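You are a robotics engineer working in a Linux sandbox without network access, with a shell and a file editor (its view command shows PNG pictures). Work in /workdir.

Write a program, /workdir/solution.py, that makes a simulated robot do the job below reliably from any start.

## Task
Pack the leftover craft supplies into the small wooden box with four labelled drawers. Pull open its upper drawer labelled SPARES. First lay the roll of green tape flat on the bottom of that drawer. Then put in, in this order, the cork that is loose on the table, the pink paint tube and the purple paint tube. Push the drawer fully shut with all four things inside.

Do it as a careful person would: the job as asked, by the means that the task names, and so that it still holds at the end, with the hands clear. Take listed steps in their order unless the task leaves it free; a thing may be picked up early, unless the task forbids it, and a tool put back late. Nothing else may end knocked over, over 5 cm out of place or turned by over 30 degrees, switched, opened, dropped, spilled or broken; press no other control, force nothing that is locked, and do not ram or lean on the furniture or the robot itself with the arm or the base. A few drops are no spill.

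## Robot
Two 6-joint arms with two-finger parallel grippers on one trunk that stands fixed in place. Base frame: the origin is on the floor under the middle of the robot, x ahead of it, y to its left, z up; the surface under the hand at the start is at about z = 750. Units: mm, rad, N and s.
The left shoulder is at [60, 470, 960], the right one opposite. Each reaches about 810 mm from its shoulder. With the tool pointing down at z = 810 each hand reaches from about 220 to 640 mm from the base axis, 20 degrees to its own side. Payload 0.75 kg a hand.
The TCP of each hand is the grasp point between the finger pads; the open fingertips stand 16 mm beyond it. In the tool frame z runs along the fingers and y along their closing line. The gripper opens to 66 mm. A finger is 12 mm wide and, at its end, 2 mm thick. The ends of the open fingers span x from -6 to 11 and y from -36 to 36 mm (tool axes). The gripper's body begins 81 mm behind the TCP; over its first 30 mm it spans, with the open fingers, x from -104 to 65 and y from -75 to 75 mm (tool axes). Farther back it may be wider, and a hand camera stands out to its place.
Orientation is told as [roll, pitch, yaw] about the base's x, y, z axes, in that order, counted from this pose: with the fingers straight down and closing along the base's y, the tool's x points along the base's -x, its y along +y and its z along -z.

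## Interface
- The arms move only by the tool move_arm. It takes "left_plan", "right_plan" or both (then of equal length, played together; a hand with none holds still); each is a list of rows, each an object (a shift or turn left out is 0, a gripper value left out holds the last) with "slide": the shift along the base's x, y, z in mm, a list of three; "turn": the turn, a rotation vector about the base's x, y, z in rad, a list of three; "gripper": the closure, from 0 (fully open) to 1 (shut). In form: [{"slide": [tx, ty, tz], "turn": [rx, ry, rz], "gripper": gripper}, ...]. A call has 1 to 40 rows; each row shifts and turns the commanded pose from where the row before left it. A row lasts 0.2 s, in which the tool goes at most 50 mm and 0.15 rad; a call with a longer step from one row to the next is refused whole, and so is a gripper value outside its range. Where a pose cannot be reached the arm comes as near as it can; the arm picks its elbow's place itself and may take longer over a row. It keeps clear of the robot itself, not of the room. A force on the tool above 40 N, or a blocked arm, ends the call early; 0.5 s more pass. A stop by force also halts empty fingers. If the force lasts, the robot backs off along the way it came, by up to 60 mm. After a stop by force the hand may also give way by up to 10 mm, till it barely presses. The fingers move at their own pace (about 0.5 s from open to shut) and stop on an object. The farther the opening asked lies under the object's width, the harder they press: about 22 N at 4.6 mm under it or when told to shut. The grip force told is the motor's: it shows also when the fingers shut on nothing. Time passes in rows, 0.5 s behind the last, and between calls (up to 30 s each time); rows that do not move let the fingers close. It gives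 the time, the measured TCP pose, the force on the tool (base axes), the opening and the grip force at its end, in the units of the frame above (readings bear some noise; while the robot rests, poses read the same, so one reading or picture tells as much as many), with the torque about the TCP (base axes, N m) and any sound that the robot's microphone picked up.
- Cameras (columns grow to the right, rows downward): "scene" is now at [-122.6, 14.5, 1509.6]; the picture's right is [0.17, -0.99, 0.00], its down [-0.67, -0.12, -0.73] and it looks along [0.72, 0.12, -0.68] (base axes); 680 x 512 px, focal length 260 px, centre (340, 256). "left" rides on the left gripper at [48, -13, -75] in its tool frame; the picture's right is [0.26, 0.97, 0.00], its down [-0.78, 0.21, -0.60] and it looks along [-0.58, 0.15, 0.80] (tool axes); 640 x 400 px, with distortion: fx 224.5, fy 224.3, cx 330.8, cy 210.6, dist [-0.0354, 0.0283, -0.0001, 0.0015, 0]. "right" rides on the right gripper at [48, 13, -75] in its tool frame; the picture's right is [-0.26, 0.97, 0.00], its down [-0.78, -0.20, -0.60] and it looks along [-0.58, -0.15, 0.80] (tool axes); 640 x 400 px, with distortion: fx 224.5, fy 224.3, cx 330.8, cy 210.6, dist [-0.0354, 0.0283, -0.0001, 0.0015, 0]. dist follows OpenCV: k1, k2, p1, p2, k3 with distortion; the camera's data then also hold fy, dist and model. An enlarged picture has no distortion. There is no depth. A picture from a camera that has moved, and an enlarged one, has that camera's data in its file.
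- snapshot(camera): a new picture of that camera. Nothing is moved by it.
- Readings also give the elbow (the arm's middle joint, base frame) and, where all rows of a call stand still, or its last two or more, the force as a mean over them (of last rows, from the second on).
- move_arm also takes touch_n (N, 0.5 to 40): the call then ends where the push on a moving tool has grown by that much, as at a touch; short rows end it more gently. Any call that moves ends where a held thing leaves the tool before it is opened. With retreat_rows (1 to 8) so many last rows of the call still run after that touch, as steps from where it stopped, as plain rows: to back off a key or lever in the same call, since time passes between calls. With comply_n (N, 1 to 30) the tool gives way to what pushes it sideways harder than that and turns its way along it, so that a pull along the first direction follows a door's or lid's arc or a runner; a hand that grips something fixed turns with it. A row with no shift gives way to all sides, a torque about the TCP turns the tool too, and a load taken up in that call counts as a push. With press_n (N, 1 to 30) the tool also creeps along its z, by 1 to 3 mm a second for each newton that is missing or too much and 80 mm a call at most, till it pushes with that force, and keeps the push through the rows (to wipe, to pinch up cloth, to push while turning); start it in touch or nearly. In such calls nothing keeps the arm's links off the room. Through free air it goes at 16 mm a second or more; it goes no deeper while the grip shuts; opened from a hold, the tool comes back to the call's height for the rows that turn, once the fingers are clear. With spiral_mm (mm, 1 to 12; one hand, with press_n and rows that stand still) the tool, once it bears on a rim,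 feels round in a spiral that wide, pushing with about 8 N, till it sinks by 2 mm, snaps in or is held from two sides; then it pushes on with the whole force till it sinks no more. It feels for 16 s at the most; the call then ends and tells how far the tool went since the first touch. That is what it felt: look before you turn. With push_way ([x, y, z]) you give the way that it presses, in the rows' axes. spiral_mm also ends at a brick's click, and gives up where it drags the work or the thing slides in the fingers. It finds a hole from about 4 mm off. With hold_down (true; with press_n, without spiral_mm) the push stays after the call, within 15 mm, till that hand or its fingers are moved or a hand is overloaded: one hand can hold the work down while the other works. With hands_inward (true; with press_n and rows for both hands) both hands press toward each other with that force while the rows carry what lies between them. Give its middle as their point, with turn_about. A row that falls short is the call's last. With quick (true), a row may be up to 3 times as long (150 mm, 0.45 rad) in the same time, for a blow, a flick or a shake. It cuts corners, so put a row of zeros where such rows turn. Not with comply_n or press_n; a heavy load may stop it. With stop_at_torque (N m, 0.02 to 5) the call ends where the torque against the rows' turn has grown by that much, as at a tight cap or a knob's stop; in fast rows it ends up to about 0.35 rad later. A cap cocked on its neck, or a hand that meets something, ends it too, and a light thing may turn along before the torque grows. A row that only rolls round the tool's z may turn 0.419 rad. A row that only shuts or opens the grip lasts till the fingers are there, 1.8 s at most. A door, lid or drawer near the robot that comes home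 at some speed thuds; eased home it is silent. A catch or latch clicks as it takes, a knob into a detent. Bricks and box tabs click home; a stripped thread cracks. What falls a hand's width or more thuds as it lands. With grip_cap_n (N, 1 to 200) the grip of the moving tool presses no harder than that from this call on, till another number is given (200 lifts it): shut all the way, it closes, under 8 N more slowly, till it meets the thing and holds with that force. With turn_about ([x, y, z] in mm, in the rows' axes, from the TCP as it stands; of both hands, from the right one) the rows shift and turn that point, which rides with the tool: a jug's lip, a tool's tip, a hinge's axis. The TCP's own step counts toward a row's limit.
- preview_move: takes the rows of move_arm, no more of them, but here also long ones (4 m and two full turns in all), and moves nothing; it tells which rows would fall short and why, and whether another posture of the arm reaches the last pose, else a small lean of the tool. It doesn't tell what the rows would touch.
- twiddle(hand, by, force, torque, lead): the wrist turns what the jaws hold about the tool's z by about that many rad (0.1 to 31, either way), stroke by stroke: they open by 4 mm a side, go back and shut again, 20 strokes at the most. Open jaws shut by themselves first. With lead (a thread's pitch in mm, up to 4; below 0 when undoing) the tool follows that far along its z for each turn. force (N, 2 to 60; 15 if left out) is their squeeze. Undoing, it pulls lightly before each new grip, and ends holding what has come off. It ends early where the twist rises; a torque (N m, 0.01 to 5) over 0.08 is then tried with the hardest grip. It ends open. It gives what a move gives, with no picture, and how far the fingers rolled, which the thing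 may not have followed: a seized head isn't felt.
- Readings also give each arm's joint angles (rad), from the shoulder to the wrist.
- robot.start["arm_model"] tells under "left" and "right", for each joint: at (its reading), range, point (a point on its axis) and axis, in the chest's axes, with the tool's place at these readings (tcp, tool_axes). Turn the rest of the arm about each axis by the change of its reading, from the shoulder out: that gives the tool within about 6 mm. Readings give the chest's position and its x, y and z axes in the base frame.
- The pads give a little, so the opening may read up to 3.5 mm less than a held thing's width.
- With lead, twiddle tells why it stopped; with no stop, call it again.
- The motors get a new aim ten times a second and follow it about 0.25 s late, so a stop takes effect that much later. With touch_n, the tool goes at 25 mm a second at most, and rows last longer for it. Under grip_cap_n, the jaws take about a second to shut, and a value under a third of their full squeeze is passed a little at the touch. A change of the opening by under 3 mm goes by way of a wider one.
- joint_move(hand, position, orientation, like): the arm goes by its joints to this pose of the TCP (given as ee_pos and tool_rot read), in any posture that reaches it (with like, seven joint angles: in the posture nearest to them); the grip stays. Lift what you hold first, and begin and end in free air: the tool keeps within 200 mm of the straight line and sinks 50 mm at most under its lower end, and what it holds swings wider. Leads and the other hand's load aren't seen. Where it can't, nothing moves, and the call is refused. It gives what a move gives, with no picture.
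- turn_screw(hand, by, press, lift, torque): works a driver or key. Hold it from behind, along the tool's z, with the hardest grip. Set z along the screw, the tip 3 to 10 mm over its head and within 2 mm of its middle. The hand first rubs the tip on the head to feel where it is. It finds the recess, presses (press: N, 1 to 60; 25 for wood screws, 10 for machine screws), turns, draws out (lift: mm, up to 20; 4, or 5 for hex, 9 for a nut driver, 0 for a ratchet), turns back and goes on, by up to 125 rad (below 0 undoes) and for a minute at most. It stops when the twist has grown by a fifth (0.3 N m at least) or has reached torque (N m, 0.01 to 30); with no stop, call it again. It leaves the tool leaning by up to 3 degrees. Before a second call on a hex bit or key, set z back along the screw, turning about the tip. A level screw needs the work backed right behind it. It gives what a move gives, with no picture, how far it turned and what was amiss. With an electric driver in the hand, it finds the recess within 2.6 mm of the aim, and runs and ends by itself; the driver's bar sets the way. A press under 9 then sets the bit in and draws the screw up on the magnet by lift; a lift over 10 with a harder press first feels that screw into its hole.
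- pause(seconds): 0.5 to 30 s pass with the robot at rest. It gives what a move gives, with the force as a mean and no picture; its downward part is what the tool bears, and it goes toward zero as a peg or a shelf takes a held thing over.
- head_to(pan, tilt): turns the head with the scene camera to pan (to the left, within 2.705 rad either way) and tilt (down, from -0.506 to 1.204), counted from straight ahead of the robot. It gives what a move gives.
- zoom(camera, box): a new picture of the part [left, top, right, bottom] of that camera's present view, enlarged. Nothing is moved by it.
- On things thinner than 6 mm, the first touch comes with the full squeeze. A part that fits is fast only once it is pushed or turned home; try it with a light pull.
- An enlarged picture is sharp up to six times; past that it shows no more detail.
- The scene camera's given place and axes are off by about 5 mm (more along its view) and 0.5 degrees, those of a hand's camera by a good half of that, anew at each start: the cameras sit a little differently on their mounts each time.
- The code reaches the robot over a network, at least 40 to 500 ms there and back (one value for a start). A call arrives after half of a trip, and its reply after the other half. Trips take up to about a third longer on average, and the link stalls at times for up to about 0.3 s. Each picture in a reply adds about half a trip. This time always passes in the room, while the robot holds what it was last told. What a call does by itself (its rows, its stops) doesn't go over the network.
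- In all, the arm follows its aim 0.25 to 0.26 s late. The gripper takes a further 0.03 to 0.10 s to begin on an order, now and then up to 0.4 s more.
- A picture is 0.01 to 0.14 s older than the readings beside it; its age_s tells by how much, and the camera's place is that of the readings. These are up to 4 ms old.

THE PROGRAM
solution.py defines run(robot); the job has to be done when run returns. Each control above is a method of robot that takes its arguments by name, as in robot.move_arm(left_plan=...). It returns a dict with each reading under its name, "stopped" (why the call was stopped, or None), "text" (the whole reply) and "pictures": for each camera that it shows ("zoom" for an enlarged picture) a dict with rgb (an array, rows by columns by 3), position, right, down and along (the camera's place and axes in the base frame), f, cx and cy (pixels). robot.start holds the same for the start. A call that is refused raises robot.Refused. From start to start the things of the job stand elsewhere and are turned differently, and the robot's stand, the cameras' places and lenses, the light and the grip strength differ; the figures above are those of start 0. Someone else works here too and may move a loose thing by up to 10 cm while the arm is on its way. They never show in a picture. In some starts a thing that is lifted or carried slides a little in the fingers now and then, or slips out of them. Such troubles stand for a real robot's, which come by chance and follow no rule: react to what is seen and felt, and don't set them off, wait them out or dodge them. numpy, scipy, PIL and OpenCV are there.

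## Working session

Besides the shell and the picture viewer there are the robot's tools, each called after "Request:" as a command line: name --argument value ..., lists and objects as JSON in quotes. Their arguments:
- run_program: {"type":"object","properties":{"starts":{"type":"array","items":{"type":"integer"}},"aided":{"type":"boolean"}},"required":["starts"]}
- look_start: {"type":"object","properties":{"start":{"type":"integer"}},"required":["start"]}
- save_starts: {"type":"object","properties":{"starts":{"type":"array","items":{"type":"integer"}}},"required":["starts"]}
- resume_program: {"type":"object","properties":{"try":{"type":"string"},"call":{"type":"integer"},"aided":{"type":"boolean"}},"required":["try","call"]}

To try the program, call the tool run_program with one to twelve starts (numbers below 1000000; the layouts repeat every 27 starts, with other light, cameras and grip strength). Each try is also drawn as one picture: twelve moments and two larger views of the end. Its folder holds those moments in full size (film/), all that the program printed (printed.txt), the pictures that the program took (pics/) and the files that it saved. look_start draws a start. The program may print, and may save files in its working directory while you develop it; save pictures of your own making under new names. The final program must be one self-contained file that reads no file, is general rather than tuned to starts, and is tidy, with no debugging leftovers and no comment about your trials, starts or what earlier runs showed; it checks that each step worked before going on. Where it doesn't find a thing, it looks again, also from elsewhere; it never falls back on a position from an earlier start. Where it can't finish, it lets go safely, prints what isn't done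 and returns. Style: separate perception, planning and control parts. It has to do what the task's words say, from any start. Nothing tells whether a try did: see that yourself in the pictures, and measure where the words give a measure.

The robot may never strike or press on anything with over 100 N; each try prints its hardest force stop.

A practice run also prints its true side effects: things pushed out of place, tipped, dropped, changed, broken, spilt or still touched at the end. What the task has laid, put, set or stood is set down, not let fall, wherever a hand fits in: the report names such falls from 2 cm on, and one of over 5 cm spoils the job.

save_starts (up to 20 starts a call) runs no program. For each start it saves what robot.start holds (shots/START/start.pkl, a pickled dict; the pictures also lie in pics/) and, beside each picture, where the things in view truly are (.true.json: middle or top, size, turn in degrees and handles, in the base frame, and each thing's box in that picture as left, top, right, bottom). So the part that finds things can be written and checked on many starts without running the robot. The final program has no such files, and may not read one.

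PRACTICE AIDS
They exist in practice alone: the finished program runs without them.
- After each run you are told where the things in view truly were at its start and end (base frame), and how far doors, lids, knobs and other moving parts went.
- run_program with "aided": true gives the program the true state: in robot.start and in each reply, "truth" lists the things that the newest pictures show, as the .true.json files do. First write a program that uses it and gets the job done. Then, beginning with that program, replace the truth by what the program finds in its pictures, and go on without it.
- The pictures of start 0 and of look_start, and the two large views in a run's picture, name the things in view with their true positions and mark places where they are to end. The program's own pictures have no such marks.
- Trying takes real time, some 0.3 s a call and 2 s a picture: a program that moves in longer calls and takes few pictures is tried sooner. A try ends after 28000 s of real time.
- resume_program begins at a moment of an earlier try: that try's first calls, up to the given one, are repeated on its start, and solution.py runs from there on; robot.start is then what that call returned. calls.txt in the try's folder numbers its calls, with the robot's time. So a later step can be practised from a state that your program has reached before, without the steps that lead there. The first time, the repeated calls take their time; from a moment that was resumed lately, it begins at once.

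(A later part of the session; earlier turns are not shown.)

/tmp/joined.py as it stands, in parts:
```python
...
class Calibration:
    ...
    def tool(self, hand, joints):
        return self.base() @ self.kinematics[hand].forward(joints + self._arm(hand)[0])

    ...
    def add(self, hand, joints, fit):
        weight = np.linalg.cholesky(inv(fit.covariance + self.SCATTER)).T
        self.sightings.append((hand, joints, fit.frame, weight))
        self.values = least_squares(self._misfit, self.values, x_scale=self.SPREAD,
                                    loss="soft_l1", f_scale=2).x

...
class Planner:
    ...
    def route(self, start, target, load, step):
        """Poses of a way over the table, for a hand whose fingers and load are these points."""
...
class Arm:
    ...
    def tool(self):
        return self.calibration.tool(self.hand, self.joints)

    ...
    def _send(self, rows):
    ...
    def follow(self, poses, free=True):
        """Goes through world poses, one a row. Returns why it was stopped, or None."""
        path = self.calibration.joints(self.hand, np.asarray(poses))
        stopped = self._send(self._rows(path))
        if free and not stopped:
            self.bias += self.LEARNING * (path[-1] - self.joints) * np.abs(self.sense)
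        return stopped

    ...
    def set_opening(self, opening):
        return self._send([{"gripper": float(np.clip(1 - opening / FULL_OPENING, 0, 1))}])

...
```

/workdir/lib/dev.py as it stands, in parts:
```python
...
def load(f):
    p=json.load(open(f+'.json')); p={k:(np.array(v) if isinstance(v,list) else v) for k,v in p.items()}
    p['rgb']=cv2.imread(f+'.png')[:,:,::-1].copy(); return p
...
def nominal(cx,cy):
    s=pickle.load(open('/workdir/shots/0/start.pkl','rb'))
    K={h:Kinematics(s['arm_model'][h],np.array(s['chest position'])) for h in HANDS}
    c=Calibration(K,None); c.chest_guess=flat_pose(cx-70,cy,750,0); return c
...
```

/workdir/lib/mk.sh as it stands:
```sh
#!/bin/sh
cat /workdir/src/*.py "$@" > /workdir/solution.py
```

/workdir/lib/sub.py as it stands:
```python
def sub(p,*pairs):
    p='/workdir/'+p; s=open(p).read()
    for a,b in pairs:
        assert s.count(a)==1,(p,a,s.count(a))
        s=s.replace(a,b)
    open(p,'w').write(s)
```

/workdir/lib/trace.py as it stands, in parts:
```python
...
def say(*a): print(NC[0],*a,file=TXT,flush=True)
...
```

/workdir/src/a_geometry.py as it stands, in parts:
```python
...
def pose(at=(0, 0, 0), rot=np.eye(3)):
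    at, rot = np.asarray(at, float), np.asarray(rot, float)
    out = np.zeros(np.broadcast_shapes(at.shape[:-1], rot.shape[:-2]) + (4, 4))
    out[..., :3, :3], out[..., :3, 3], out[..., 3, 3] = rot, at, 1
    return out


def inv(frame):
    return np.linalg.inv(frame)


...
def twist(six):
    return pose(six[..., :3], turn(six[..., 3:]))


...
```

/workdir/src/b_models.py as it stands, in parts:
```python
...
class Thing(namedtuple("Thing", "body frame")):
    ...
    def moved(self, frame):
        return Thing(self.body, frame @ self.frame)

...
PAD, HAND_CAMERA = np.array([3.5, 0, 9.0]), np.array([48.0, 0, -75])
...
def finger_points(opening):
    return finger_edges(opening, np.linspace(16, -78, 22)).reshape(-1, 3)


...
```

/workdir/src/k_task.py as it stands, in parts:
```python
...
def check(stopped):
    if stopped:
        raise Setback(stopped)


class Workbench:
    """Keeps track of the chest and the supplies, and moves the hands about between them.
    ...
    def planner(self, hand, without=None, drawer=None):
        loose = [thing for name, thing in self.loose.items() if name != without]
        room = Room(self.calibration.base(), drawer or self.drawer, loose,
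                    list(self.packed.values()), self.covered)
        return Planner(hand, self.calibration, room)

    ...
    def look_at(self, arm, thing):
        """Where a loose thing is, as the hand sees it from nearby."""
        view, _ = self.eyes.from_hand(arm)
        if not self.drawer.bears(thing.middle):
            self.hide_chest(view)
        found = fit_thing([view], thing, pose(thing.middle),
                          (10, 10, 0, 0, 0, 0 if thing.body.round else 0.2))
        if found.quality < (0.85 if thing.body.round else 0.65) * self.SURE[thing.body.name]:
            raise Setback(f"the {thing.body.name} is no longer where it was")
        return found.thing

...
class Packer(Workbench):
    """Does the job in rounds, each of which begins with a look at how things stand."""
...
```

```bash
cd /workdir && python - <<'E'
exec(open('lib/sub.py').read())
sub('src/k_task.py',
('''        if found.quality < (0.85 if thing.body.round else 0.65) * self.SURE[thing.body.name]:''',
'''        wanted = (0.85 if thing.body.round else 0.65) * self.SURE[thing.body.name]
        if found.quality < wanted or found.in_view < 0.4:'''))
E
cat > lib/faults.py <<'E'

FAULT=dict(rng=None,done=set(),drop=0.6,slide=0.4)
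_travel=Workbench.travel
def travel(self,arm,target,held=None):
    if FAULT['rng'] is None: FAULT['rng']=np.random.default_rng(int(abs(sum(self.link.robot.start['left_ee_pos'])*10+sum(self.link.robot.start['right_ee_pos'])*1000)))
    r=FAULT['rng']
    if held is None or held.body.name in FAULT['done']: return _travel(self,arm,target,held)
    FAULT['done'].add(held.body.name); u=r.random()
    if u>FAULT['drop']: return _travel(self,arm,target,held)
    path=self.planner(arm.hand).route(arm.tool,target,np.vstack([finger_points(arm.opening),held.points]),25)
    k=int(r.uniform(0.02,1)*len(path))+1; arm.haven=None
    check(arm.follow(path[:k])); say('FAULT drop',held.body.name,'at',arm.tool[:3,3]); print('drop',held.body.name,arm.tool[:3,3].round())
    arm.set_opening(held.body.width+8); arm._send([{}]*3); arm.set_opening(0)
    if len(path[k:]): check(arm.follow(path[k:]))
    arm.haven=target
Workbench.travel=travel
_take=Packer.take
def take(self,arm,plan):
    _take(self,arm,plan); r=FAULT['rng']; h=self.holding[1]
    if r.random()<FAULT['slide']:
        d=np.array([r.uniform(-8,8),0,r.uniform(-8,8),0,r.uniform(-.35,.35),0]); say('FAULT slide',d[:3],np.degrees(d[4]))
        self.holding=arm,h.moved(pose(PAD)@twist(d)@inv(pose(PAD)))
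Packer.take=take
E
lib/mk.sh lib/trace.py lib/faults.py && python -c "import solution"
```

```text
(no output)
```

Request:
run_program --starts '[111,112,113,114,115,117,118,119]' --aided true

```text
start 111: the program ran to its end; ended at 634 s after 316 calls; force stops 0; side effects: none; picture: runs/019_start111/film.png
truly, at the start (base frame, mm): spares drawer middle [644.0, -1.0, 867.0], slid to 0.0 (shut 0.0, open 95.0); insulating tape middle [399.0, 324.0, 759.0], turned -107.0 degrees; bottle cork middle [480.0, 144.0, 766.0], turned -5.0 degrees; pink paint tube middle [534.0, -149.0, 754.0], turned -90.0 degrees; purple paint tube middle [503.0, -240.0, 755.0], turned -90.0 degrees; pink paint tube cap middle [490.0, -149.0, 757.0], turned -90.0 degrees; purple paint tube cap middle [459.0, -240.0, 758.0], turned -90.0 degrees; tubes drawer middle [644.0, 101.0, 867.0], slid to 0.0 (shut 0.0, open 95.0)
truly, at the end (base frame, mm): spares drawer middle [642.0, 0.0, 867.0], slid to -0.0 (shut 0.0, open 95.0); insulating tape middle [643.0, -5.0, 854.0], turned 16.0 degrees; bottle cork middle [641.0, -6.0, 861.0], turned 41.0 degrees; purple paint tube middle [650.0, 16.0, 869.0], turned -73.0 degrees
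truly, parts that move: spares drawer slides from 0 (shut) to 95 (open) mm: 0 at the start, 0 to 95 on the way, -0 at the end; tubes drawer slides from 0 (shut) to 95 (open) mm: 0 at the start, 0 to 0 on the way, 0 at the end; small-tools drawer slides from 0 (shut) to 320 (open) mm: 0 at the start, 0 to 0 on the way, 0 at the end; kitchen scale tare button slides from 0 (shut) to 2 (open) mm: -0 at the start, -0 to -0 on the way, -0 at the end; corks drawer slides from 0 (shut) to 95 (open) mm: 0 at the start, 0 to 0.1 on the way, 0 at the end; sticks drawer slides from 0 (shut) to 95 (open) mm: 0 at the start, 0 to 0.1 on the way, 0.1 at the end; dial turns from 0 (shut) to 355 (open) degrees: 0 at the start, 0 to 0 on the way, 0 at the end; paper drawer slides from 0 (shut) to 320 (open) mm: 0 at the start, 0 to 0 on the way, 0 at the end
drop pink tube [ -78. -180.  221.]
looking again: the pink tube has left the fingers
drop purple tube [ -93. -121.  207.]
looking again: the purple tube has left the fingers
Done: all four things are in the drawer, and it is shut.
real 946 s, cpu 139 s

start 112: the program ran to its end; ended at 1027 s after 583 calls; force stops 0; side effects: none; picture: runs/019_start112/film.png
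truly, at the start (base frame, mm): spares drawer middle [644.0, 49.0, 867.0], slid to 0.0 (shut 0.0, open 95.0); insulating tape middle [308.0, 203.0, 759.0], turned -8.0 degrees; bottle cork middle [515.0, 139.0, 766.0], turned -130.0 degrees; pink paint tube middle [534.0, -99.0, 754.0], turned -90.0 degrees; purple paint tube middle [504.0, -190.0, 755.0], turned -90.0 degrees; purple paint tube cap middle [459.0, -190.0, 758.0], turned -90.0 degrees; pink paint tube cap middle [490.0, -99.0, 757.0], turned -90.0 degrees; tubes drawer middle [644.0, 151.0, 867.0], slid to 0.0 (shut 0.0, open 95.0); kitchen scale tare button middle [572.0, 320.0, 769.0], slid to -0.0 (shut 0.0, open 2.0); mini drawer chest middle [650.0, 100.0, 835.0], turned -90.0 degrees
truly, at the end (base frame, mm): spares drawer middle [641.0, 49.0, 867.0], slid to -0.0 (shut 0.0, open 95.0); insulating tape middle [635.0, 46.0, 854.0], turned -107.0 degrees; bottle cork middle [640.0, 52.0, 862.0], turned 179.0 degrees; pink paint tube middle [654.0, 18.0, 867.0], turned -90.0 degrees; purple paint tube middle [652.0, 35.0, 872.0], turned -106.0 degrees
truly, parts that move: spares drawer slides from 0 (shut) to 95 (open) mm: 0 at the start, 0 to 95 on the way, -0 at the end; tubes drawer slides from 0 (shut) to 95 (open) mm: 0 at the start, 0 to 0.1 on the way, 0 at the end; kitchen scale tare button slides from 0 (shut) to 2 (open) mm: -0 at the start, -0 to -0 on the way, -0 at the end; small-tools drawer slides from 0 (shut) to 320 (open) mm: 0 at the start, 0 to 0 on the way, 0 at the end; corks drawer slides from 0 (shut) to 95 (open) mm: 0 at the start, 0 to 0.1 on the way, 0 at the end; sticks drawer slides from 0 (shut) to 95 (open) mm: 0 at the start, 0 to 0.3 on the way, 0.2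 at the end; dial turns from 0 (shut) to 355 (open) degrees: 0 at the start, 0 to 0 on the way, 0 at the end; banding wheel plate turns from 0 (shut) to 360 (open) degrees: -0 at the start, -0 to -0 on the way, -0 at the end
looking again: the tape is no longer where it was
drop cork [-64.  39. 158.]
looking again: the cork has left the fingers
drop pink tube [-147. -182.  124.]
looking again: the pink tube has left the fingers
Done: all four things are in the drawer, and it is shut.
real 1714 s, cpu 250 s

start 113: the program ran to its end; ended at 491 s after 271 calls; force stops 0; side effects: none; picture: runs/019_start113/film.png
truly, at the start (base frame, mm): spares drawer middle [594.0, -51.0, 867.0], slid to 0.0 (shut 0.0, open 95.0); insulating tape middle [379.0, 108.0, 759.0], turned -3.0 degrees; bottle cork middle [438.0, 162.0, 766.0], turned 61.0 degrees; pink paint tube middle [484.0, -199.0, 754.0], turned -90.0 degrees; purple paint tube middle [454.0, -290.0, 755.0], turned -90.0 degrees; purple paint tube cap middle [409.0, -290.0, 758.0], turned -90.0 degrees; pink paint tube cap middle [440.0, -199.0, 757.0], turned -90.0 degrees; tubes drawer middle [594.0, 51.0, 867.0], slid to 0.0 (shut 0.0, open 95.0); yellow sand jar lid middle [545.0, -375.0, 755.0], turned -90.0 degrees; kitchen scale tare button middle [522.0, 221.0, 769.0], slid to -0.0 (shut 0.0, open 2.0); mini drawer chest middle [600.0, 0.0, 835.0], turned -90.0 degrees; sticks drawer middle [594.0, -51.0, 785.0], slid to 0.0 (shut 0.0, open 95.0); corks drawer middle [594.0, 51.0, 785.0], slid to 0.0 (shut 0.0, open 95.0)
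truly, at the end (base frame, mm): spares drawer middle [595.0, -50.0, 867.0], slid to -0.0 (shut 0.0, open 95.0); insulating tape middle [590.0, -54.0, 854.0], turned -82.0 degrees; mini spares top [596.0, -50.0, 844.0], turned -90.0 degrees; bottle cork middle [587.0, -57.0, 862.0], turned -174.0 degrees; pink paint tube middle [608.0, -38.0, 867.0], turned -103.0 degrees; purple paint tube middle [608.0, -48.0, 874.0], turned -100.0 degrees; yellow sand jar lid middle [545.0, -375.0, 755.0], turned -90.0 degrees; yellow sand jar middle [625.0, -435.0, 789.0], turned -98.0 degrees
truly, parts that move: spares drawer slides from 0 (shut) to 95 (open) mm: 0 at the start, 0 to 95 on the way, -0 at the end; tubes drawer slides from 0 (shut) to 95 (open) mm: 0 at the start, 0 to 0.1 on the way, 0 at the end; kitchen scale tare button slides from 0 (shut) to 2 (open) mm: -0 at the start, -0 to -0 on the way, -0 at the end; sticks drawer slides from 0 (shut) to 95 (open) mm: 0 at the start, 0 to 0 on the way, 0 at the end; corks drawer slides from 0 (shut) to 95 (open) mm: 0 at the start, 0 to 0 on the way, 0 at the end; dial turns from 0 (shut) to 355 (open) degrees: 0 at the start, 0 to 0 on the way, 0 at the end
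drop tape [-139.   85.  128.]
looking again: the tape has left the fingers
drop cork [-69.  51. 227.]
looking again: the cork has left the fingers
Done: all four things are in the drawer, and it is shut.
real 739 s, cpu 111 s

start 114: the program ran to its end; ended at 1952 s after 979 calls; force stops 0; side effects: none; picture: runs/019_start114/film.png
truly, at the start (base frame, mm): spares drawer middle [644.0, -1.0, 867.0], slid to 0.0 (shut 0.0, open 95.0); insulating tape middle [393.0, 269.0, 759.0], turned 14.0 degrees; bottle cork middle [468.0, 160.0, 766.0], turned 126.0 degrees; pink paint tube middle [534.0, -149.0, 754.0], turned -90.0 degrees; purple paint tube middle [503.0, -240.0, 755.0], turned -90.0 degrees; pink paint tube cap middle [490.0, -149.0, 757.0], turned -90.0 degrees; purple paint tube cap middle [459.0, -240.0, 758.0], turned -90.0 degrees; tubes drawer middle [644.0, 101.0, 867.0], slid to 0.0 (shut 0.0, open 95.0)
truly, at the end (base frame, mm): spares drawer middle [545.0, -7.0, 867.0], slid to 94.2 (shut 0.0, open 95.0); insulating tape middle [521.0, -7.0, 854.0], turned 146.0 degrees; mini spares top [546.0, -7.0, 844.0], turned -89.0 degrees; bottle cork middle [522.0, -10.0, 861.0], turned -180.0 degrees; pink paint tube middle [345.0, 31.0, 754.0], turned 168.0 degrees; purple paint tube middle [503.0, -240.0, 755.0], turned -90.0 degrees
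truly, parts that move: spares drawer slides from 0 (shut) to 95 (open) mm: 0 at the start, 0 to 95 on the way, 94.2 at the end; tubes drawer slides from 0 (shut) to 95 (open) mm: 0 at the start, 0 to 0.2 on the way, 0.2 at the end; small-tools drawer slides from 0 (shut) to 320 (open) mm: 0 at the start, 0 to 0 on the way, 0 at the end; kitchen scale tare button slides from 0 (shut) to 2 (open) mm: -0 at the start, -0 to -0 on the way, -0 at the end; corks drawer slides from 0 (shut) to 95 (open) mm: 0 at the start, 0 to 0.1 on the way, 0.1 at the end; sticks drawer slides from 0 (shut) to 95 (open) mm: 0 at the start, 0 to 0.1 on the way, 0 at the end; dial turns from 0 (shut) to 355 (open) degrees: 0 at the start, 0 to 0 on the way, 0 at the end
drop tape [-64. -33. 222.]
looking again: the tape has left the fingers
drop cork [-97.  26. 207.]
looking again: the cork has left the fingers
looking again: the hand is held back
looking again: the cork is no longer where it was
looking again: the cork is no longer where it was
looking again: the cork is no longer where it was
looking again: the cork is no longer where it was
looking again: the fingers missed the cork
looking again: the cork is no longer where it was
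looking again: the hand is held back
drop pink tube [ -83. -189.   92.]
looking again: the pink tube has left the fingers
Stopped, as there were too many setbacks. Not done: the pink tube is not in the drawer; the purple tube is not in the drawer; the drawer is not shut
real 3249 s, cpu 680 s

start 115: the program ran to its end; ended at 321 s after 198 calls; force stops 0; side effects: none; picture: runs/019_start115/film.png
truly, at the start (base frame, mm): spares drawer middle [594.0, -1.0, 867.0], slid to 0.0 (shut 0.0, open 95.0); insulating tape middle [316.0, 78.0, 759.0], turned 93.0 degrees; bottle cork middle [435.0, 253.0, 766.0], turned -12.0 degrees; pink paint tube middle [484.0, -149.0, 754.0], turned -90.0 degrees; purple paint tube middle [453.0, -240.0, 755.0], turned -90.0 degrees; purple paint tube cap middle [409.0, -240.0, 758.0], turned -90.0 degrees; pink paint tube cap middle [440.0, -149.0, 757.0], turned -90.0 degrees; tubes drawer middle [594.0, 101.0, 867.0], slid to 0.0 (shut 0.0, open 95.0); mini drawer chest middle [600.0, 50.0, 835.0], turned -90.0 degrees; yellow sand jar lid middle [545.0, -325.0, 755.0], turned -90.0 degrees
truly, at the end (base frame, mm): spares drawer middle [595.0, -1.0, 867.0], slid to -0.0 (shut 0.0, open 95.0); insulating tape middle [574.0, -5.0, 854.0], turned 3.0 degrees; bottle cork middle [572.0, -10.0, 861.0], turned -16.0 degrees; pink paint tube middle [593.0, 18.0, 867.0], turned -74.0 degrees; yellow sand jar lid middle [545.0, -325.0, 755.0], turned -90.0 degrees
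truly, parts that move: spares drawer slides from 0 (shut) to 95 (open) mm: 0 at the start, 0 to 93.2 on the way, -0 at the end; tubes drawer slides from 0 (shut) to 95 (open) mm: 0 at the start, 0 to 0.1 on the way, 0.1 at the end; kitchen scale tare button slides from 0 (shut) to 2 (open) mm: -0 at the start, -0 to -0 on the way, -0 at the end; corks drawer slides from 0 (shut) to 95 (open) mm: 0 at the start, 0 to 0.3 on the way, 0.3 at the end; sticks drawer slides from 0 (shut) to 95 (open) mm: 0 at the start, 0 to 0 on the way, 0 at the end; dial turns from 0 (shut) to 355 (open) degrees: 0 at the start, 0 to 0 on the way, 0 at the end
drop cork [-80. -40. 228.]
looking again: the cork has left the fingers
Done: all four things are in the drawer, and it is shut.
real 513 s, cpu 65 s

start 117: the program ran to its end; ended at 578 s after 291 calls; force stops 0; side effects: none; picture: runs/019_start117/film.png
truly, at the start (base frame, mm): spares drawer middle [594.0, -51.0, 867.0], slid to 0.0 (shut 0.0, open 95.0); insulating tape middle [262.0, 180.0, 759.0], turned 89.0 degrees; bottle cork middle [457.0, 219.0, 766.0], turned -84.0 degrees; pink paint tube middle [484.0, -199.0, 754.0], turned -90.0 degrees; purple paint tube middle [454.0, -290.0, 755.0], turned -90.0 degrees; pink paint tube cap middle [440.0, -199.0, 757.0], turned -90.0 degrees; tubes drawer middle [594.0, 51.0, 867.0], slid to 0.0 (shut 0.0, open 95.0); purple paint tube cap middle [409.0, -290.0, 758.0], turned -90.0 degrees; kitchen scale tare button middle [522.0, 221.0, 769.0], slid to -0.0 (shut 0.0, open 2.0); mini drawer chest middle [600.0, 0.0, 835.0], turned -90.0 degrees
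truly, at the end (base frame, mm): spares drawer middle [594.0, -51.0, 867.0], slid to -0.0 (shut 0.0, open 95.0); insulating tape middle [568.0, -57.0, 854.0], turned 57.0 degrees; bottle cork middle [567.0, -57.0, 860.0], turned -30.0 degrees; purple paint tube middle [603.0, -49.0, 869.0], turned 60.0 degrees; yellow sand jar lid middle [545.0, -375.0, 755.0], turned -90.0 degrees
truly, parts that move: spares drawer slides from 0 (shut) to 95 (open) mm: 0 at the start, 0 to 94.1 on the way, -0 at the end; tubes drawer slides from 0 (shut) to 95 (open) mm: 0 at the start, 0 to 0.1 on the way, 0.1 at the end; kitchen scale tare button slides from 0 (shut) to 2 (open) mm: -0 at the start, -0 to -0 on the way, -0 at the end; small-tools drawer slides from 0 (shut) to 320 (open) mm: 0 at the start, 0 to 0 on the way, 0 at the end; corks drawer slides from 0 (shut) to 95 (open) mm: 0 at the start, 0 to 0.1 on the way, 0 at the end; sticks drawer slides from 0 (shut) to 95 (open) mm: 0 at the start, 0 to 0 on the way, 0 at the end; dial turns from 0 (shut) to 355 (open) degrees: 0 at the start, 0 to 0 on the way, 0 at the end
drop purple tube [-103. -290.  125.]
looking again: the purple tube has left the fingers
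looking again: the hand is held back
Done: all four things are in the drawer, and it is shut.
real 819 s, cpu 110 s

start 118: the program ran to its end; ended at 385 s after 200 calls; force stops 0; side effects: none; picture: runs/019_start118/film.png
truly, at the start (base frame, mm): spares drawer middle [644.0, -1.0, 867.0], slid to 0.0 (shut 0.0, open 95.0); insulating tape middle [338.0, 231.0, 759.0], turned -48.0 degrees; bottle cork middle [495.0, 52.0, 766.0], turned 125.0 degrees; pink paint tube middle [534.0, -149.0, 754.0], turned -90.0 degrees; purple paint tube middle [503.0, -240.0, 755.0], turned -90.0 degrees; purple paint tube cap middle [459.0, -240.0, 758.0], turned -90.0 degrees; pink paint tube cap middle [490.0, -149.0, 757.0], turned -90.0 degrees; tubes drawer middle [644.0, 101.0, 867.0], slid to 0.0 (shut 0.0, open 95.0)
truly, at the end (base frame, mm): spares drawer middle [645.0, 0.0, 867.0], slid to -0.0 (shut 0.0, open 95.0); insulating tape middle [644.0, -8.0, 854.0], turned -68.0 degrees; bottle cork middle [647.0, -14.0, 862.0], turned 99.0 degrees; pink paint tube middle [653.0, 20.0, 867.0], turned -80.0 degrees; purple paint tube middle [660.0, 7.0, 870.0], turned -79.0 degrees
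truly, parts that move: spares drawer slides from 0 (shut) to 95 (open) mm: 0 at the start, 0 to 92.9 on the way, -0 at the end; tubes drawer slides from 0 (shut) to 95 (open) mm: 0 at the start, 0 to 0 on the way, 0 at the end; kitchen scale tare button slides from 0 (shut) to 2 (open) mm: -0 at the start, -0 to -0 on the way, -0 at the end; small-tools drawer slides from 0 (shut) to 320 (open) mm: 0 at the start, 0 to 0 on the way, 0 at the end; corks drawer slides from 0 (shut) to 95 (open) mm: 0 at the start, 0 to 0 on the way, 0 at the end; sticks drawer slides from 0 (shut) to 95 (open) mm: 0 at the start, 0 to 0 on the way, 0 at the end; dial turns from 0 (shut) to 355 (open) degrees: 0 at the start, 0 to 0 on the way, 0 at the end; paper drawer slides from 0 (shut) to 320 (open) mm: 0 at the start, 0 to 0 on the way, 0 at the end
Done: all four things are in the drawer, and it is shut.
real 576 s, cpu 70 s

start 119: the program ran to its end; ended at 610 s after 343 calls; force stops 0; side effects: none; picture: runs/019_start119/film.png
truly, at the start (base frame, mm): spares drawer middle [594.0, -1.0, 867.0], slid to 0.0 (shut 0.0, open 95.0); insulating tape middle [385.0, 118.0, 759.0], turned -84.0 degrees; bottle cork middle [350.0, 190.0, 766.0], turned -65.0 degrees; pink paint tube middle [484.0, -149.0, 754.0], turned -90.0 degrees; purple paint tube middle [453.0, -240.0, 755.0], turned -90.0 degrees; purple paint tube cap middle [409.0, -240.0, 758.0], turned -90.0 degrees; pink paint tube cap middle [440.0, -149.0, 757.0], turned -90.0 degrees; tubes drawer middle [594.0, 101.0, 867.0], slid to 0.0 (shut 0.0, open 95.0); mini drawer chest middle [600.0, 50.0, 835.0], turned -90.0 degrees; kitchen scale tare button middle [522.0, 270.0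, 769.0], slid to -0.0 (shut 0.0, open 2.0)
truly, at the end (base frame, mm): spares drawer middle [594.0, 0.0, 867.0], slid to -0.0 (shut 0.0, open 95.0); insulating tape middle [587.0, -6.0, 854.0], turned 41.0 degrees; bottle cork middle [587.0, -3.0, 862.0], turned 48.0 degrees; pink paint tube middle [585.0, 35.0, 852.0], turned -82.0 degrees; purple paint tube middle [605.0, 29.0, 853.0], turned 83.0 degrees; yellow sand jar lid middle [545.0, -325.0, 755.0], turned -90.0 degrees
truly, parts that move: spares drawer slides from 0 (shut) to 95 (open) mm: 0 at the start, 0 to 95 on the way, -0 at the end; tubes drawer slides from 0 (shut) to 95 (open) mm: 0 at the start, 0 to 0.4 on the way, 0.3 at the end; kitchen scale tare button slides from 0 (shut) to 2 (open) mm: -0 at the start, -0 to -0 on the way, -0 at the end; corks drawer slides from 0 (shut) to 95 (open) mm: 0 at the start, 0 to 0.1 on the way, 0 at the end; sticks drawer slides from 0 (shut) to 95 (open) mm: 0 at the start, 0 to 0.3 on the way, 0.3 at the end; dial turns from 0 (shut) to 355 (open) degrees: 0 at the start, 0 to 0 on the way, 0 at the end
drop cork [-75.   8. 230.]
looking again: the cork has left the fingers
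drop pink tube [ -80. -104.  230.]
looking again: the pink tube has left the fingers
drop purple tube [-102. -285.  182.]
looking again: the purple tube has left the fingers
Done: all four things are in the drawer, and it is shut.
real 891 s, cpu 117 s
```

```bash
cd /workdir; cat > lib/brief.sh <<'E'
#!/bin/sh
grep -E "PLAN|PLACE|INDRAWER|SLID|STICKS|RETREAT|TEXT|FAULT|STOPPED| loose " /workdir/runs/$1/trace.txt | grep -v "heard: thud" | sed -E "s/array\(//g; s/\]\)/]/g; s/'//g; s/ +/ /g; s/ way .*//; s/ tube//g" | awk -v a=${2:-0} -v b=${3:-9999} '$1>=a && $1<=b' | cut -c1-150
E
chmod +x lib/brief.sh; lib/brief.sh 019_start114 60 420; echo ======; lib/brief.sh 019_start112 90 330
```

```text
65 FAULT slide [ 6.8 0. -6.1] -7.5180017449527625
65 PLACE tape cost 16.3 fall 16.5 at [-36.9 -49.8 120. ] ypr [-172.4 9.9 28. ]
66 FAULT drop tape at [-63.8 -33.1 221.9]
70 RETREAT the tape has left the fingers
75 loose {purple: [ -79. , -291.7, 5.9], pink: [ -49.9, -200.2, 5. ], cork: [-112.6, 111.1, 16. ]}
80 INDRAWER tape (0.64 0.63, [-51.4, -50. , 106.9], top 117, tilt 1)
84 loose {purple: [ -79. , -291.8, 5.9], pink: [ -49.8, -200.2, 5. ], cork: [-112.7, 110.9, 16. ]}
84 PLAN cork (left, 31.9, , lean 29, steep 0.54)
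97 PLACE cork cost 28.2 fall 24.9 at [-49.9 -52. 134.9] ypr [174. 10.4 2.3]
98 FAULT drop cork at [-96.8 25.8 207.2]
102 RETREAT the cork has left the fingers
107 loose {purple: [ -79. , -291.8, 5.9], pink: [ -49.8, -200.2, 5. ]}
112 INDRAWER cork (0.35 0.51, [-13.1, -19.4, 160.4], top 179, tilt 42)
117 INDRAWER cork (0.35 0.46, [-85.8, -59.8, 155.3], top 174, tilt 45)
120 loose {purple: [ -79. , -291.8, 5.9], pink: [ -49.8, -200.2, 5. ], cork: [-84.8, 11. , 9.5]}
122 PLAN cork (left, 9.1, aside, lean 42, steep 0.97)
141 TEXT left hand out of reach, approached as far as the arm can: row 1 (row 1: joint 6 at its end (1 is at the shoulder); short by 3.0 mm and 0.035 
141 RETREAT the hand is held back
142 TEXT left hand out of reach, approached as far as the arm can: row 28 (row 28: joint 4 at its end (1 is at the shoulder); short by 21.0 mm and 0.0
146 loose {purple: [ -80.3, -290.8, 5.9], pink: [ -50.9, -199.4, 5. ]}
148 TEXT left hand out of reach, approached as far as the arm can: row 3 (row 3: joint 4, 6 at its end (1 is at the shoulder); short by 13.0 mm and 0.
149 loose {purple: [ -80.3, -290.8, 5.9], pink: [ -50.9, -199.4, 5. ]}
150 TEXT left hand out of reach, approached as far as the arm can: row 1 (row 1: joint 4, 6 at its end (1 is at the shoulder); short by 30.0 mm and 0.
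151 loose {purple: [ -80.3, -290.8, 5.9], pink: [ -50.9, -199.4, 5. ]}
152 TEXT left hand out of reach, approached as far as the arm can: row 14 (row 14: joint 4 at its end (1 is at the shoulder); short by 3.0 mm and 0.10
153 loose {purple: [ -80.3, -290.8, 5.9], pink: [ -50.9, -199.4, 5. ], cork: [-54.9, -17.7, 9.5]}
154 TEXT left hand out of reach, approached as far as the arm can: row 8 (row 8: joint 4 at its end (1 is at the shoulder); short by 20.0 mm and 0.122
156 TEXT left hand out of reach, approached as far as the arm can: row 7 (row 7: joint 4 at its end (1 is at the shoulder); short by 15.0 mm and 0.105
156 PLAN cork None
157 TEXT left hand out of reach, approached as far as the arm can: row 4 (row 4: joint 6 at its end (1 is at the shoulder); short by 4.0 mm and 0.017 
162 TEXT left hand out of reach, approached as far as the arm can: row 1 (row 1: joint 6 at its end (1 is at the shoulder); short by 7.0 mm and 0.017 
162 RETREAT the cork is no longer where it was
166 loose {purple: [ -80.2, -290.8, 5.9], pink: [ -50.7, -199.4, 5. ]}
168 TEXT left hand out of reach, approached as far as the arm can: row 1 (row 1: joint 6 at its end (1 is at the shoulder); short by 31.0 mm and 0.017
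169 loose {purple: [ -80.2, -290.8, 5.9], pink: [ -50.7, -199.4, 5. ]}
170 TEXT left hand out of reach, approached as far as the arm can: row 1 (row 1: joint 6 at its end (1 is at the shoulder); short by 36.0 mm and 0.035
171 loose {purple: [ -80.2, -290.8, 5.9], pink: [ -50.7, -199.4, 5. ]}
172 TEXT left hand out of reach, approached as far as the arm can: row 16 (row 16: joint 4 at its end (1 is at the shoulder); short by 3.0 mm and 0.07
173 loose {purple: [ -80.2, -290.8, 5.9], pink: [ -50.7, -199.4, 5. ], cork: [-53.3, -17. , 9.5]}
174 TEXT left hand out of reach, approached as far as the arm can: row 7 (row 7: joint 4 at its end (1 is at the shoulder); short by 5.0 mm and 0.07 r
176 TEXT left hand out of reach, approached as far as the arm can: row 6 (row 6: joint 4 at its end (1 is at the shoulder); short by 4.0 mm and 0.07 r
176 PLAN cork None
177 TEXT left hand out of reach, approached as far as the arm can: row 6 (row 6: joint 6 at its end (1 is at the shoulder); short by 19.0 mm and 0.087
182 TEXT left hand out of reach, approached as far as the arm can: row 1 (row 1: joint 6 at its end (1 is at the shoulder); short by 7.0 mm and 0.0 ra
182 RETREAT the cork is no longer where it was
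186 loose {purple: [ -80.4, -290.8, 5.9], pink: [ -50.9, -199.4, 5. ]}
188 TEXT left hand out of reach, approached as far as the arm can: row 1 (row 1: joint 6 at its end (1 is at the shoulder); short by 36.0 mm and 0.017
189 loose {purple: [ -80.4, -290.8, 5.9], pink: [ -50.9, -199.4, 5. ]}
190 TEXT left hand out of reach, approached as far as the arm can: row 1 (row 1: joint 6 at its end (1 is at the shoulder); short by 32.0 mm and 0.035
191 loose {purple: [ -80.4, -290.8, 5.9], pink: [ -50.9, -199.4, 5. ]}
192 TEXT left hand out of reach, approached as far as the arm can: row 18 (row 18: joint 4 at its end (1 is at the shoulder); short by 3.0 mm and 0.07
193 loose {purple: [ -80.4, -290.8, 5.9], pink: [ -50.9, -199.4, 5. ]}
194 TEXT left hand out of reach, approached as far as the arm can: row 8 (row 8: joint 4 at its end (1 is at the shoulder); short by 21.0 mm and 0.14 
195 loose {purple: [ -80.4, -290.8, 5.9], pink: [ -50.9, -199.4, 5. ], cork: [-57.3, -13.2, 9.5]}
196 TEXT left hand out of reach, approached as far as the arm can: row 6 (row 6: joint 4 at its end (1 is at the shoulder); short by 21.0 mm and 0.087
198 TEXT left hand out of reach, approached as far as the arm can: row 3 (row 3: joint 4 at its end (1 is at the shoulder); short by 21.0 mm and 0.087
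198 PLAN cork None
199 TEXT left hand out of reach, approached as far as the arm can: row 4 (row 4: joint 6 at its end (1 is at the shoulder); short by 20.0 mm and 0.087
204 TEXT left hand out of reach, approached as far as the arm can: row 1 (row 1: joint 6 at its end (1 is at the shoulder); short by 7.0 mm and 0.017 
204 RETREAT the cork is no longer where it was
208 loose {purple: [ -80.3, -290.8, 5.9], pink: [ -50.8, -199.5, 5. ]}
210 TEXT left hand out of reach, approached as far as the arm can: row 1 (row 1: joint 6 at its end (1 is at the shoulder); short by 30.0 mm and 0.017
211 loose {purple: [ -80.3, -290.8, 5.9], pink: [ -50.8, -199.5, 5. ]}
212 TEXT left hand out of reach, approached as far as the arm can: row 1 (row 1: joint 6 at its end (1 is at the shoulder); short by 34.0 mm and 0.017
213 loose {purple: [ -80.3, -290.8, 5.9], pink: [ -50.8, -199.5, 5. ]}
214 TEXT left hand out of reach, approached as far as the arm can: row 15 (row 15: joint 4 at its end (1 is at the shoulder); short by 8.0 mm and 0.10
215 loose {purple: [ -80.3, -290.8, 5.9], pink: [ -50.8, -199.5, 5. ], cork: [-54.2, -16.3, 9.5]}
216 TEXT left hand out of reach, approached as far as the arm can: row 7 (row 7: joint 4 at its end (1 is at the shoulder); short by 4.0 mm and 0.07 r
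218 TEXT left hand out of reach, approached as far as the arm can: row 6 (row 6: joint 4 at its end (1 is at the shoulder); short by 8.0 mm and 0.105 
218 PLAN cork None
219 TEXT left hand out of reach, approached as far as the arm can: row 5 (row 5: joint 6 at its end (1 is at the shoulder); short by 6.0 mm and 0.035 
224 TEXT left hand out of reach, approached as far as the arm can: row 2 (row 2: joint 6 at its end (1 is at the shoulder); short by 12.0 mm and 0.0 r
224 RETREAT the cork is no longer where it was
228 loose {purple: [ -80.1, -290.8, 5.9], pink: [ -50.9, -199.5, 5. ]}
230 TEXT left hand out of reach, approached as far as the arm can: row 1 (row 1: joint 6 at its end (1 is at the shoulder); short by 33.0 mm and 0.017
231 loose {purple: [ -80.1, -290.8, 5.9], pink: [ -50.9, -199.5, 5. ]}
232 TEXT left hand out of reach, approached as far as the arm can: row 1 (row 1: joint 6 at its end (1 is at the shoulder); short by 34.0 mm and 0.035
233 loose {purple: [ -80.1, -290.8, 5.9], pink: [ -50.9, -199.5, 5. ]}
234 TEXT left hand out of reach, approached as far as the arm can: row 19 (row 19: joint 4 at its end (1 is at the shoulder); short by 7.0 mm and 0.10
235 loose {purple: [ -80.1, -290.8, 5.9], pink: [ -50.9, -199.5, 5. ], cork: [-311.5, 389.2, 16. ]}
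236 TEXT left hand out of reach, approached as far as the arm can: row 7 (row 7: joint 4 at its end (1 is at the shoulder); short by 5.0 mm and 0.07 r
238 TEXT left hand out of reach, approached as far as the arm can: row 7 (row 7: joint 4 at its end (1 is at the shoulder); short by 9.0 mm and 0.105 
238 PLAN cork (left, 0.0, aside, lean 2, steep 0.87)
254 loose {purple: [ -80.7, -290.2, 5.9], pink: [ -51.3, -198.9, 5. ]}
256 TEXT left hand out of reach, approached as far as the arm can: row 4 (row 4: joint 4, 6 at its end (1 is at the shoulder); short by 24.0 mm and 0.
258 TEXT left hand out of reach, approached as far as the arm can: row 4 (row 4: joint 4 at its end (1 is at the shoulder); short by 27.0 mm and 0.087
259 INDRAWER cork None
264 INDRAWER cork (0.36 0.55, [-79.9, -60.4, 153.1], top 172, tilt 46)
266 TEXT left hand out of reach, approached as far as the arm can: row 1 (row 1: joint 4, 6 at its end (1 is at the shoulder); short by 12.0 mm and 0.
267 loose {purple: [ -80.7, -290.2, 5.9], pink: [ -51.3, -198.9, 5. ], cork: [ 29.7, 431.6, 16. ]}
268 PLAN cork (left, 0.0, aside, lean 1, steep 0.88)
269 TEXT left hand out of reach, approached as far as the arm can: row 5 (row 5: joint 4 at its end (1 is at the shoulder); short by 24.0 mm and 0.087
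273 TEXT left hand out of reach, approached as far as the arm can: row 17 (row 17: joint 4 at its end (1 is at the shoulder); short by 10.0 mm and 0.0
274 TEXT left hand out of reach, approached as far as the arm can: row 6 (row 6: joint 4 at its end (1 is at the shoulder); short by 9.0 mm and 0.052 
275 TEXT left hand out of reach, approached as far as the arm can: row 2 (row 2: joint 4 at its end (1 is at the shoulder); short by 7.0 mm and 0.052 
277 TEXT left hand out of reach, approached as far as the arm can: row 3 (row 3: joint 4 at its end (1 is at the shoulder); short by 6.0 mm and 0.07 r
283 RETREAT the fingers missed the cork
284 TEXT left hand out of reach, approached as far as the arm can: row 9 (row 9: joint 4 at its end (1 is at the shoulder); short by 12.0 mm and 0.052
288 loose {purple: [ -80.9, -290.2, 5.9], pink: [ -51.1, -198.9, 5. ]}
290 TEXT left hand out of reach, approached as far as the arm can: row 3 (row 3: joint 4 at its end (1 is at the shoulder); short by 12.0 mm and 0.052
292 TEXT left hand out of reach, approached as far as the arm can: row 5 (row 5: joint 4 at its end (1 is at the shoulder); short by 30.0 mm and 0.07 
293 INDRAWER cork None
298 INDRAWER cork (0.38 0.50, [-82.6, -67.5, 150. ], top 169, tilt 41)
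300 TEXT left hand out of reach, approached as far as the arm can: row 1 (row 1: joint 4, 6 at its end (1 is at the shoulder); short by 12.0 mm and 0.
301 loose {purple: [ -80.9, -290.2, 5.9], pink: [ -51.1, -198.9, 5. ]}
302 TEXT left hand out of reach, approached as far as the arm can: row 1 (row 1: joint 4, 6 at its end (1 is at the shoulder); short by 41.0 mm and 0.
303 loose {purple: [ -80.9, -290.2, 5.9], pink: [ -51.1, -198.9, 5. ]}
304 TEXT left hand out of reach, approached as far as the arm can: row 11 (row 11: joint 4 at its end (1 is at the shoulder); short by 4.0 mm and 0.07
305 loose {purple: [ -80.9, -290.2, 5.9], pink: [ -51.1, -198.9, 5. ], cork: [-54.5, 8.1, 16. ]}
306 TEXT left hand out of reach, approached as far as the arm can: row 7 (row 7: joint 4 at its end (1 is at the shoulder); short by 6.0 mm and 0.07 r
307 PLAN cork (left, 1.6, aside, lean 41, steep 0.97)
308 TEXT left hand out of reach, approached as far as the arm can: row 4 (row 4: joint 4 at its end (1 is at the shoulder); short by 26.0 mm and 0.14 
313 TEXT left hand out of reach, approached as far as the arm can: row 4 (row 4: joint 4, 6 at its end (1 is at the shoulder); short by 6.0 mm and 0.0
313 RETREAT the cork is no longer where it was
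314 TEXT left hand out of reach, approached as far as the arm can: row 2 (row 2: joint 4 at its end (1 is at the shoulder); short by 12.0 mm and 0.07 
318 loose {purple: [ -81.1, -290.2, 5.9], pink: [ -51.4, -198.9, 5. ]}
320 TEXT left hand out of reach, approached as far as the arm can: row 1 (row 1: joint 4, 6 at its end (1 is at the shoulder); short by 20.0 mm and 0.
322 INDRAWER cork None
327 INDRAWER cork (0.37 0.50, [-82.7, -68. , 150.5], top 169, tilt 43)
329 TEXT left hand out of reach, approached as far as the arm can: row 1 (row 1: joint 4, 6 at its end (1 is at the shoulder); short by 33.0 mm and 0.
330 loose {purple: [ -81.1, -290.2, 5.9], pink: [ -51.4, -198.9, 5. ]}
331 TEXT left hand out of reach, approached as far as the arm can: row 1 (row 1: joint 4, 6 at its end (1 is at the shoulder); short by 34.0 mm and 0.
332 loose {purple: [ -81.1, -290.2, 5.9], pink: [ -51.4, -198.9, 5. ]}
333 TEXT left hand out of reach, approached as far as the arm can: row 11 (row 11: joint 4 at its end (1 is at the shoulder); short by 4.0 mm and 0.07
334 loose {purple: [ -81.1, -290.2, 5.9], pink: [ -51.4, -198.9, 5. ], cork: [-54.1, -9.8, 9.5]}
335 TEXT left hand out of reach, approached as far as the arm can: row 6 (row 6: joint 4 at its end (1 is at the shoulder); short by 5.0 mm and 0.07 r
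336 PLAN cork None
360 loose {purple: [ -80.2, -290.5, 5.9], pink: [ -50.7, -199.2, 5. ], cork: [-71.2, -2.3, 9.5]}
360 PLAN cork (left, 23.5, aside, lean 54, steep 0.14)
376 loose {purple: [ -82.8, -288.3, 5.9], pink: [ -52.5, -197.3, 5. ]}
378 TEXT left hand out of reach, approached as far as the arm can: row 3 (row 3: joint 4, 6 at its end (1 is at the shoulder); short by 12.0 mm and 0.
380 TEXT left hand out of reach, approached as far as the arm can: row 3 (row 3: joint 4, 6 at its end (1 is at the shoulder); short by 21.0 mm and 0.
381 INDRAWER cork None
386 INDRAWER cork (0.36 0.55, [-81.7, -61.4, 153.4], top 172, tilt 46)
388 TEXT left hand out of reach, approached as far as the arm can: row 1 (row 1: joint 4, 6 at its end (1 is at the shoulder); short by 16.0 mm and 0.
389 loose {purple: [ -82.8, -288.3, 5.9], pink: [ -52.5, -197.3, 5. ]}
390 TEXT left hand out of reach, approached as far as the arm can: row 1 (row 1: joint 4, 6 at its end (1 is at the shoulder); short by 39.0 mm and 0.
391 loose {purple: [ -82.8, -288.3, 5.9], pink: [ -52.5, -197.3, 5. ]}
392 TEXT left hand out of reach, approached as far as the arm can: row 11 (row 11: joint 4 at its end (1 is at the shoulder); short by 8.0 mm and 0.10
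393 loose {purple: [ -82.8, -288.3, 5.9], pink: [ -52.5, -197.3, 5. ], cork: [-54.7, -9.2, 9.5]}
394 TEXT left hand out of reach, approached as far as the arm can: row 7 (row 7: joint 4 at its end (1 is at the shoulder); short by 12.0 mm and 0.105
395 PLAN cork None
419 loose {purple: [ -82.1, -288.8, 5.9], pink: [ -52.1, -197.6, 5. ], cork: [-67.8, -2.3, 9.5]}
419 PLAN cork (left, 24.4, aside, lean 55, steep 0.12)
======
90 INDRAWER tape (0.68 0.70, [-34.8, -55. , 106.4], top 118, tilt 4)
94 loose {purple: [ -78.4, -292.9, 5.9], pink: [ -49.3, -201.3, 5. ]}
99 INDRAWER cork (0.36 0.63, [-18.3, -19.6, 155.2], top 174, tilt 37)
104 INDRAWER cork (0.40 0.88, [-78.1, -49.1, 154.4], top 174, tilt 28)
107 loose {purple: [ -78.4, -292.9, 5.9], pink: [ -49.3, -201.3, 5. ], cork: [-69.6, 38.7, 16. ]}
109 PLAN cork (left, 6.3, , lean 28, steep 0.56)
121 PLACE cork cost 3.8 fall 3.2 at [-35.3 -56.1 113.2] ypr [-83.1 1.1 5.2]
122 FAULT drop cork at [-64.4 39.4 157.8]
126 RETREAT the cork has left the fingers
131 loose {purple: [ -78.1, -293. , 5.9], pink: [ -49.3, -201.3, 5. ], cork: [-58.7, 40.2, 9.5]}
131 PLAN cork None
155 loose {purple: [ -79. , -292.4, 5.9], pink: [ -49.9, -200.8, 5. ], cork: [-63.3, 40.1, 16. ]}
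155 PLAN cork (left, 10.1, , lean 29, steep 0.55)
170 loose {purple: [ -73.6, -293.5, 5.9], pink: [ -45. , -201.7, 5. ], cork: [-55.8, 40. , 9.5]}
170 PLAN cork None
192 loose {purple: [ -74.4, -293.6, 5.9], pink: [ -45.7, -201.9, 5. ]}
195 loose {purple: [ -74.4, -293.6, 5.9], pink: [ -45.7, -201.9, 5. ], cork: [-55.7, 38.5, 9.5]}
197 PLAN cork (left, 19.7, , lean 43, steep 0.97)
214 loose {purple: [ -72.8, -294.6, 5.9], pink: [ -44.6, -202.8, 5. ], cork: [-55.9, 38.9, 9.5]}
214 PLAN cork None
238 loose {purple: [ -73.7, -294. , 5.9], pink: [ -45.1, -202.2, 5. ], cork: [-60.6, 38.7, 16. ]}
238 PLAN cork (left, 8.1, , lean 29, steep 0.55)
254 loose {purple: [ -74.6, -293.4, 5.9], pink: [ -45.6, -201.7, 5. ], cork: [-55.5, 40.1, 9.5]}
254 PLAN cork None
277 loose {purple: [ -74.8, -293.2, 5.9], pink: [ -45.8, -201.6, 5. ], cork: [-60.4, 39.3, 16. ]}
277 PLAN cork (left, 7.6, , lean 28, steep 0.55)
292 loose {purple: [ -75.1, -293.1, 5.9], pink: [ -46.2, -201.5, 5. ], cork: [-55.4, 40.4, 9.5]}
292 PLAN cork None
315 loose {purple: [ -75.5, -292.7, 5.9], pink: [ -46.2, -201.1, 5. ], cork: [-60.4, 39.8, 16. ]}
315 PLAN cork (left, 7.8, , lean 28, steep 0.56)
330 loose {purple: [ -74.8, -293.2, 5.9], pink: [ -45.8, -201.6, 5. ], cork: [-55.2, 40.1, 9.5]}
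330 PLAN cork None
```

```bash
cd /workdir && grep -E "^(13[3-9]|14[0-3]) " runs/019_start114/trace.txt | grep -vE "search|fit_camera|chest moved" | cut -c1-210; cat > /tmp/t5.py <<'E'
exec(open('/workdir/lib/dev.py').read())
L=pickle.load(open('/workdir/runs/019_start114/log.pkl','rb'))
for e in L:
    if 125<e['n']<156: print(e['n'],e['tag'],e['joints']['left'])
print(nominal(600,0).kinematics['left'].limits.T)
E
python /tmp/t5.py; echo; lib/brief.sh 019_start114 420 | grep -v TEXT | grep -E "PLAN|RETR|FAULT|PLACE" | head -14;  lib/brief.sh 019_start117 150 | grep -vE "loose"; grep -B6 "held back" runs/019_start117/trace.txt | cut -c1-160 | head -8
```

```text
137 take<take l 180 [-84.6  12.   15.6] err [ -0.2 -11.   11.2] 144.6 F [2.5, -3.2, 7.1] w 38.9 el 1.56 
139 retreat opening 47.8 -> 46.3 tcp [-80.5   7.5  29. ]
141 TEXT left hand out of reach, approached as far as the arm can: row 1 (row 1: joint 6 at its end (1 is at the shoulder); short by 3.0 mm and 0.035 rad)
141 retreat l 52 [-123.9   33.4   56.8] err [ 19.9 -11.8 -21.3] 96.4 F [9.6, -8.1, -12.3] w 47.8 el 1.68 
141 RETREAT the hand is held back
142 TEXT left hand out of reach, approached as far as the arm can: row 28 (row 28: joint 4 at its end (1 is at the shoulder); short by 21.0 mm and 0.087 rad)
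142 travel<travel l 22 [-275.1  473.4  330.8] err [ 139.9 -109.1  -44.7] 41.1 F [13.8, -2.8, 1.6] w 47.8 el 1.72 
130 look_at<take [-0.77  0.69  1.69  0.56  0.07  2.54]
143 track_chest<inspect_chest [-0.18 -0.04  1.72  0.08  1.24  0.45]
144 inspect_chest [-0.18 -0.04  1.72  0.08  1.24  0.45]
145 survey<find [-0.18 -0.04  1.72  0.08  1.24  0.45]
146 survey<find [-0.18 -0.04  1.72  0.08  1.24  0.45]
149 search_with_hands<find [-0.39  0.09  1.66  0.1   1.25  0.09]
151 search_with_hands<find [-0.39  0.09  1.66  0.1   1.25  0.08]
153 search_with_hands<find [-0.51 -0.02  1.9   0.08  1.09  1.01]
[[-3.05 -1.82  0.03 -3.05 -1.83 -3.05]
 [ 3.05  1.22  3.11  3.05  2.2   3.05]]

454 PLAN cork None
478 PLAN cork (left, 24.7, aside, lean 55, steep 0.12)
513 PLAN cork None
536 PLAN cork (left, 27.2, aside, lean 55, steep 0.12)
571 PLAN cork None
595 PLAN cork (left, 25.1, aside, lean 55, steep 0.12)
629 PLAN cork None
653 PLAN cork (left, 24.8, aside, lean 55, steep 0.12)
685 PLAN cork (left, 0.4, aside, lean 20, steep 0.66)
699 RETREAT the hand is held back
722 PLAN cork None
746 PLAN cork (left, 31.3, aside, lean 56, steep 0.11)
781 PLAN cork None
805 PLAN cork None
156 FAULT slide [4.4 0. 1.3] -5.657859225224264
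156 PLACE pink cost 8.3 fall 9.4 at [-35.2 -49.2 127.4] ypr [-44.1 22.5 15.7]
172 INDRAWER pink (0.58 0.77, [-13.1, -40.8, 96.6], top 108, tilt 67)
176 PLAN purple (right, 10.9, , lean 20, steep 0.67)
188 PLACE purple cost 9.5 fall 12.1 at [-34.2 -52. 131. ] ypr [-27.4 19. 14.5]
189 FAULT drop purple at [-102.9 -290.3 125.1]
193 RETREAT the purple has left the fingers
198 PLAN purple (right, 10.7, , lean 14, steep 0.75)
210 FAULT slide [-3.2 0. -0.6] 18.33719112543636
210 PLACE purple cost 13.4 fall 12.1 at [-34.4 -51.5 130.9] ypr [11.2 21. 2.9]
212 SLID [-4. 1.6 -8.3 1.9 22.7 2.5]
212 PLACE purple cost 23.7 fall 23.8 at [-17.8 -42.5 123.6] ypr [ 6.9 30. -4.7]
222 RETREAT the hand is held back
235 PLAN purple (right, 11.3, , lean 17, steep 0.98)
247 FAULT slide [5.6 0. 0.8] -2.016372490235636
247 PLACE purple cost 11.5 fall 14.4 at [-30.9 -51.1 126. ] ypr [-47.4 27.2 17.2]
249 SLID [-7.5 -1. -0.9 -2. 7.4 0.4]
249 PLACE purple cost 10.9 fall 13.6 at [-34.6 -53.4 132.5] ypr [-33.3 16.8 12.9]
265 INDRAWER purple (0.74 0.82, [-23.6, -46.6, 118.4], top 126, tilt 4)
216 stow<pack r 4 [-72.3 -51.8 206.6] err [-0.9  1.1 -1.5] 0.4 F [0.8, 1.2, 6.0] w 15.3 el 1.03 
217 stow<pack r 4 [-60.2 -49.8 180.6] err [-1.2  0.1 -0.1] 0.3 F [-11.8, -14.1, -0.5] w 15.3 el 1.03 
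218 stow<pack r 5 [-48.1 -47.9 154.6] err [-2.8  2.   3.7] 0.6 F [-16.8, -16.9, 2.6] w 15.3 el 1.01 
219 stow<pack r 6 [-41.6 -46.8 140.6] err [-2.8 10.  18.4] 2.6 F [-18.7, -15.6, 9.1] w 15.3 el 0.97 
220 stow<pack r 6 [-41.6 -46.8 140.6] err [-1.9 10.6 18.3] 2.6 F [1.8, 10.3, 15.8] w 15.2 el 0.97 
222 retreat r 10 [-81.1 -53.2 225.6] err [ 2.9 -0.1 -2. ] 0.3 F [17.7, 21.6, 0.9] w 15.2 el 1.02 
222 RETREAT the hand is held back
```

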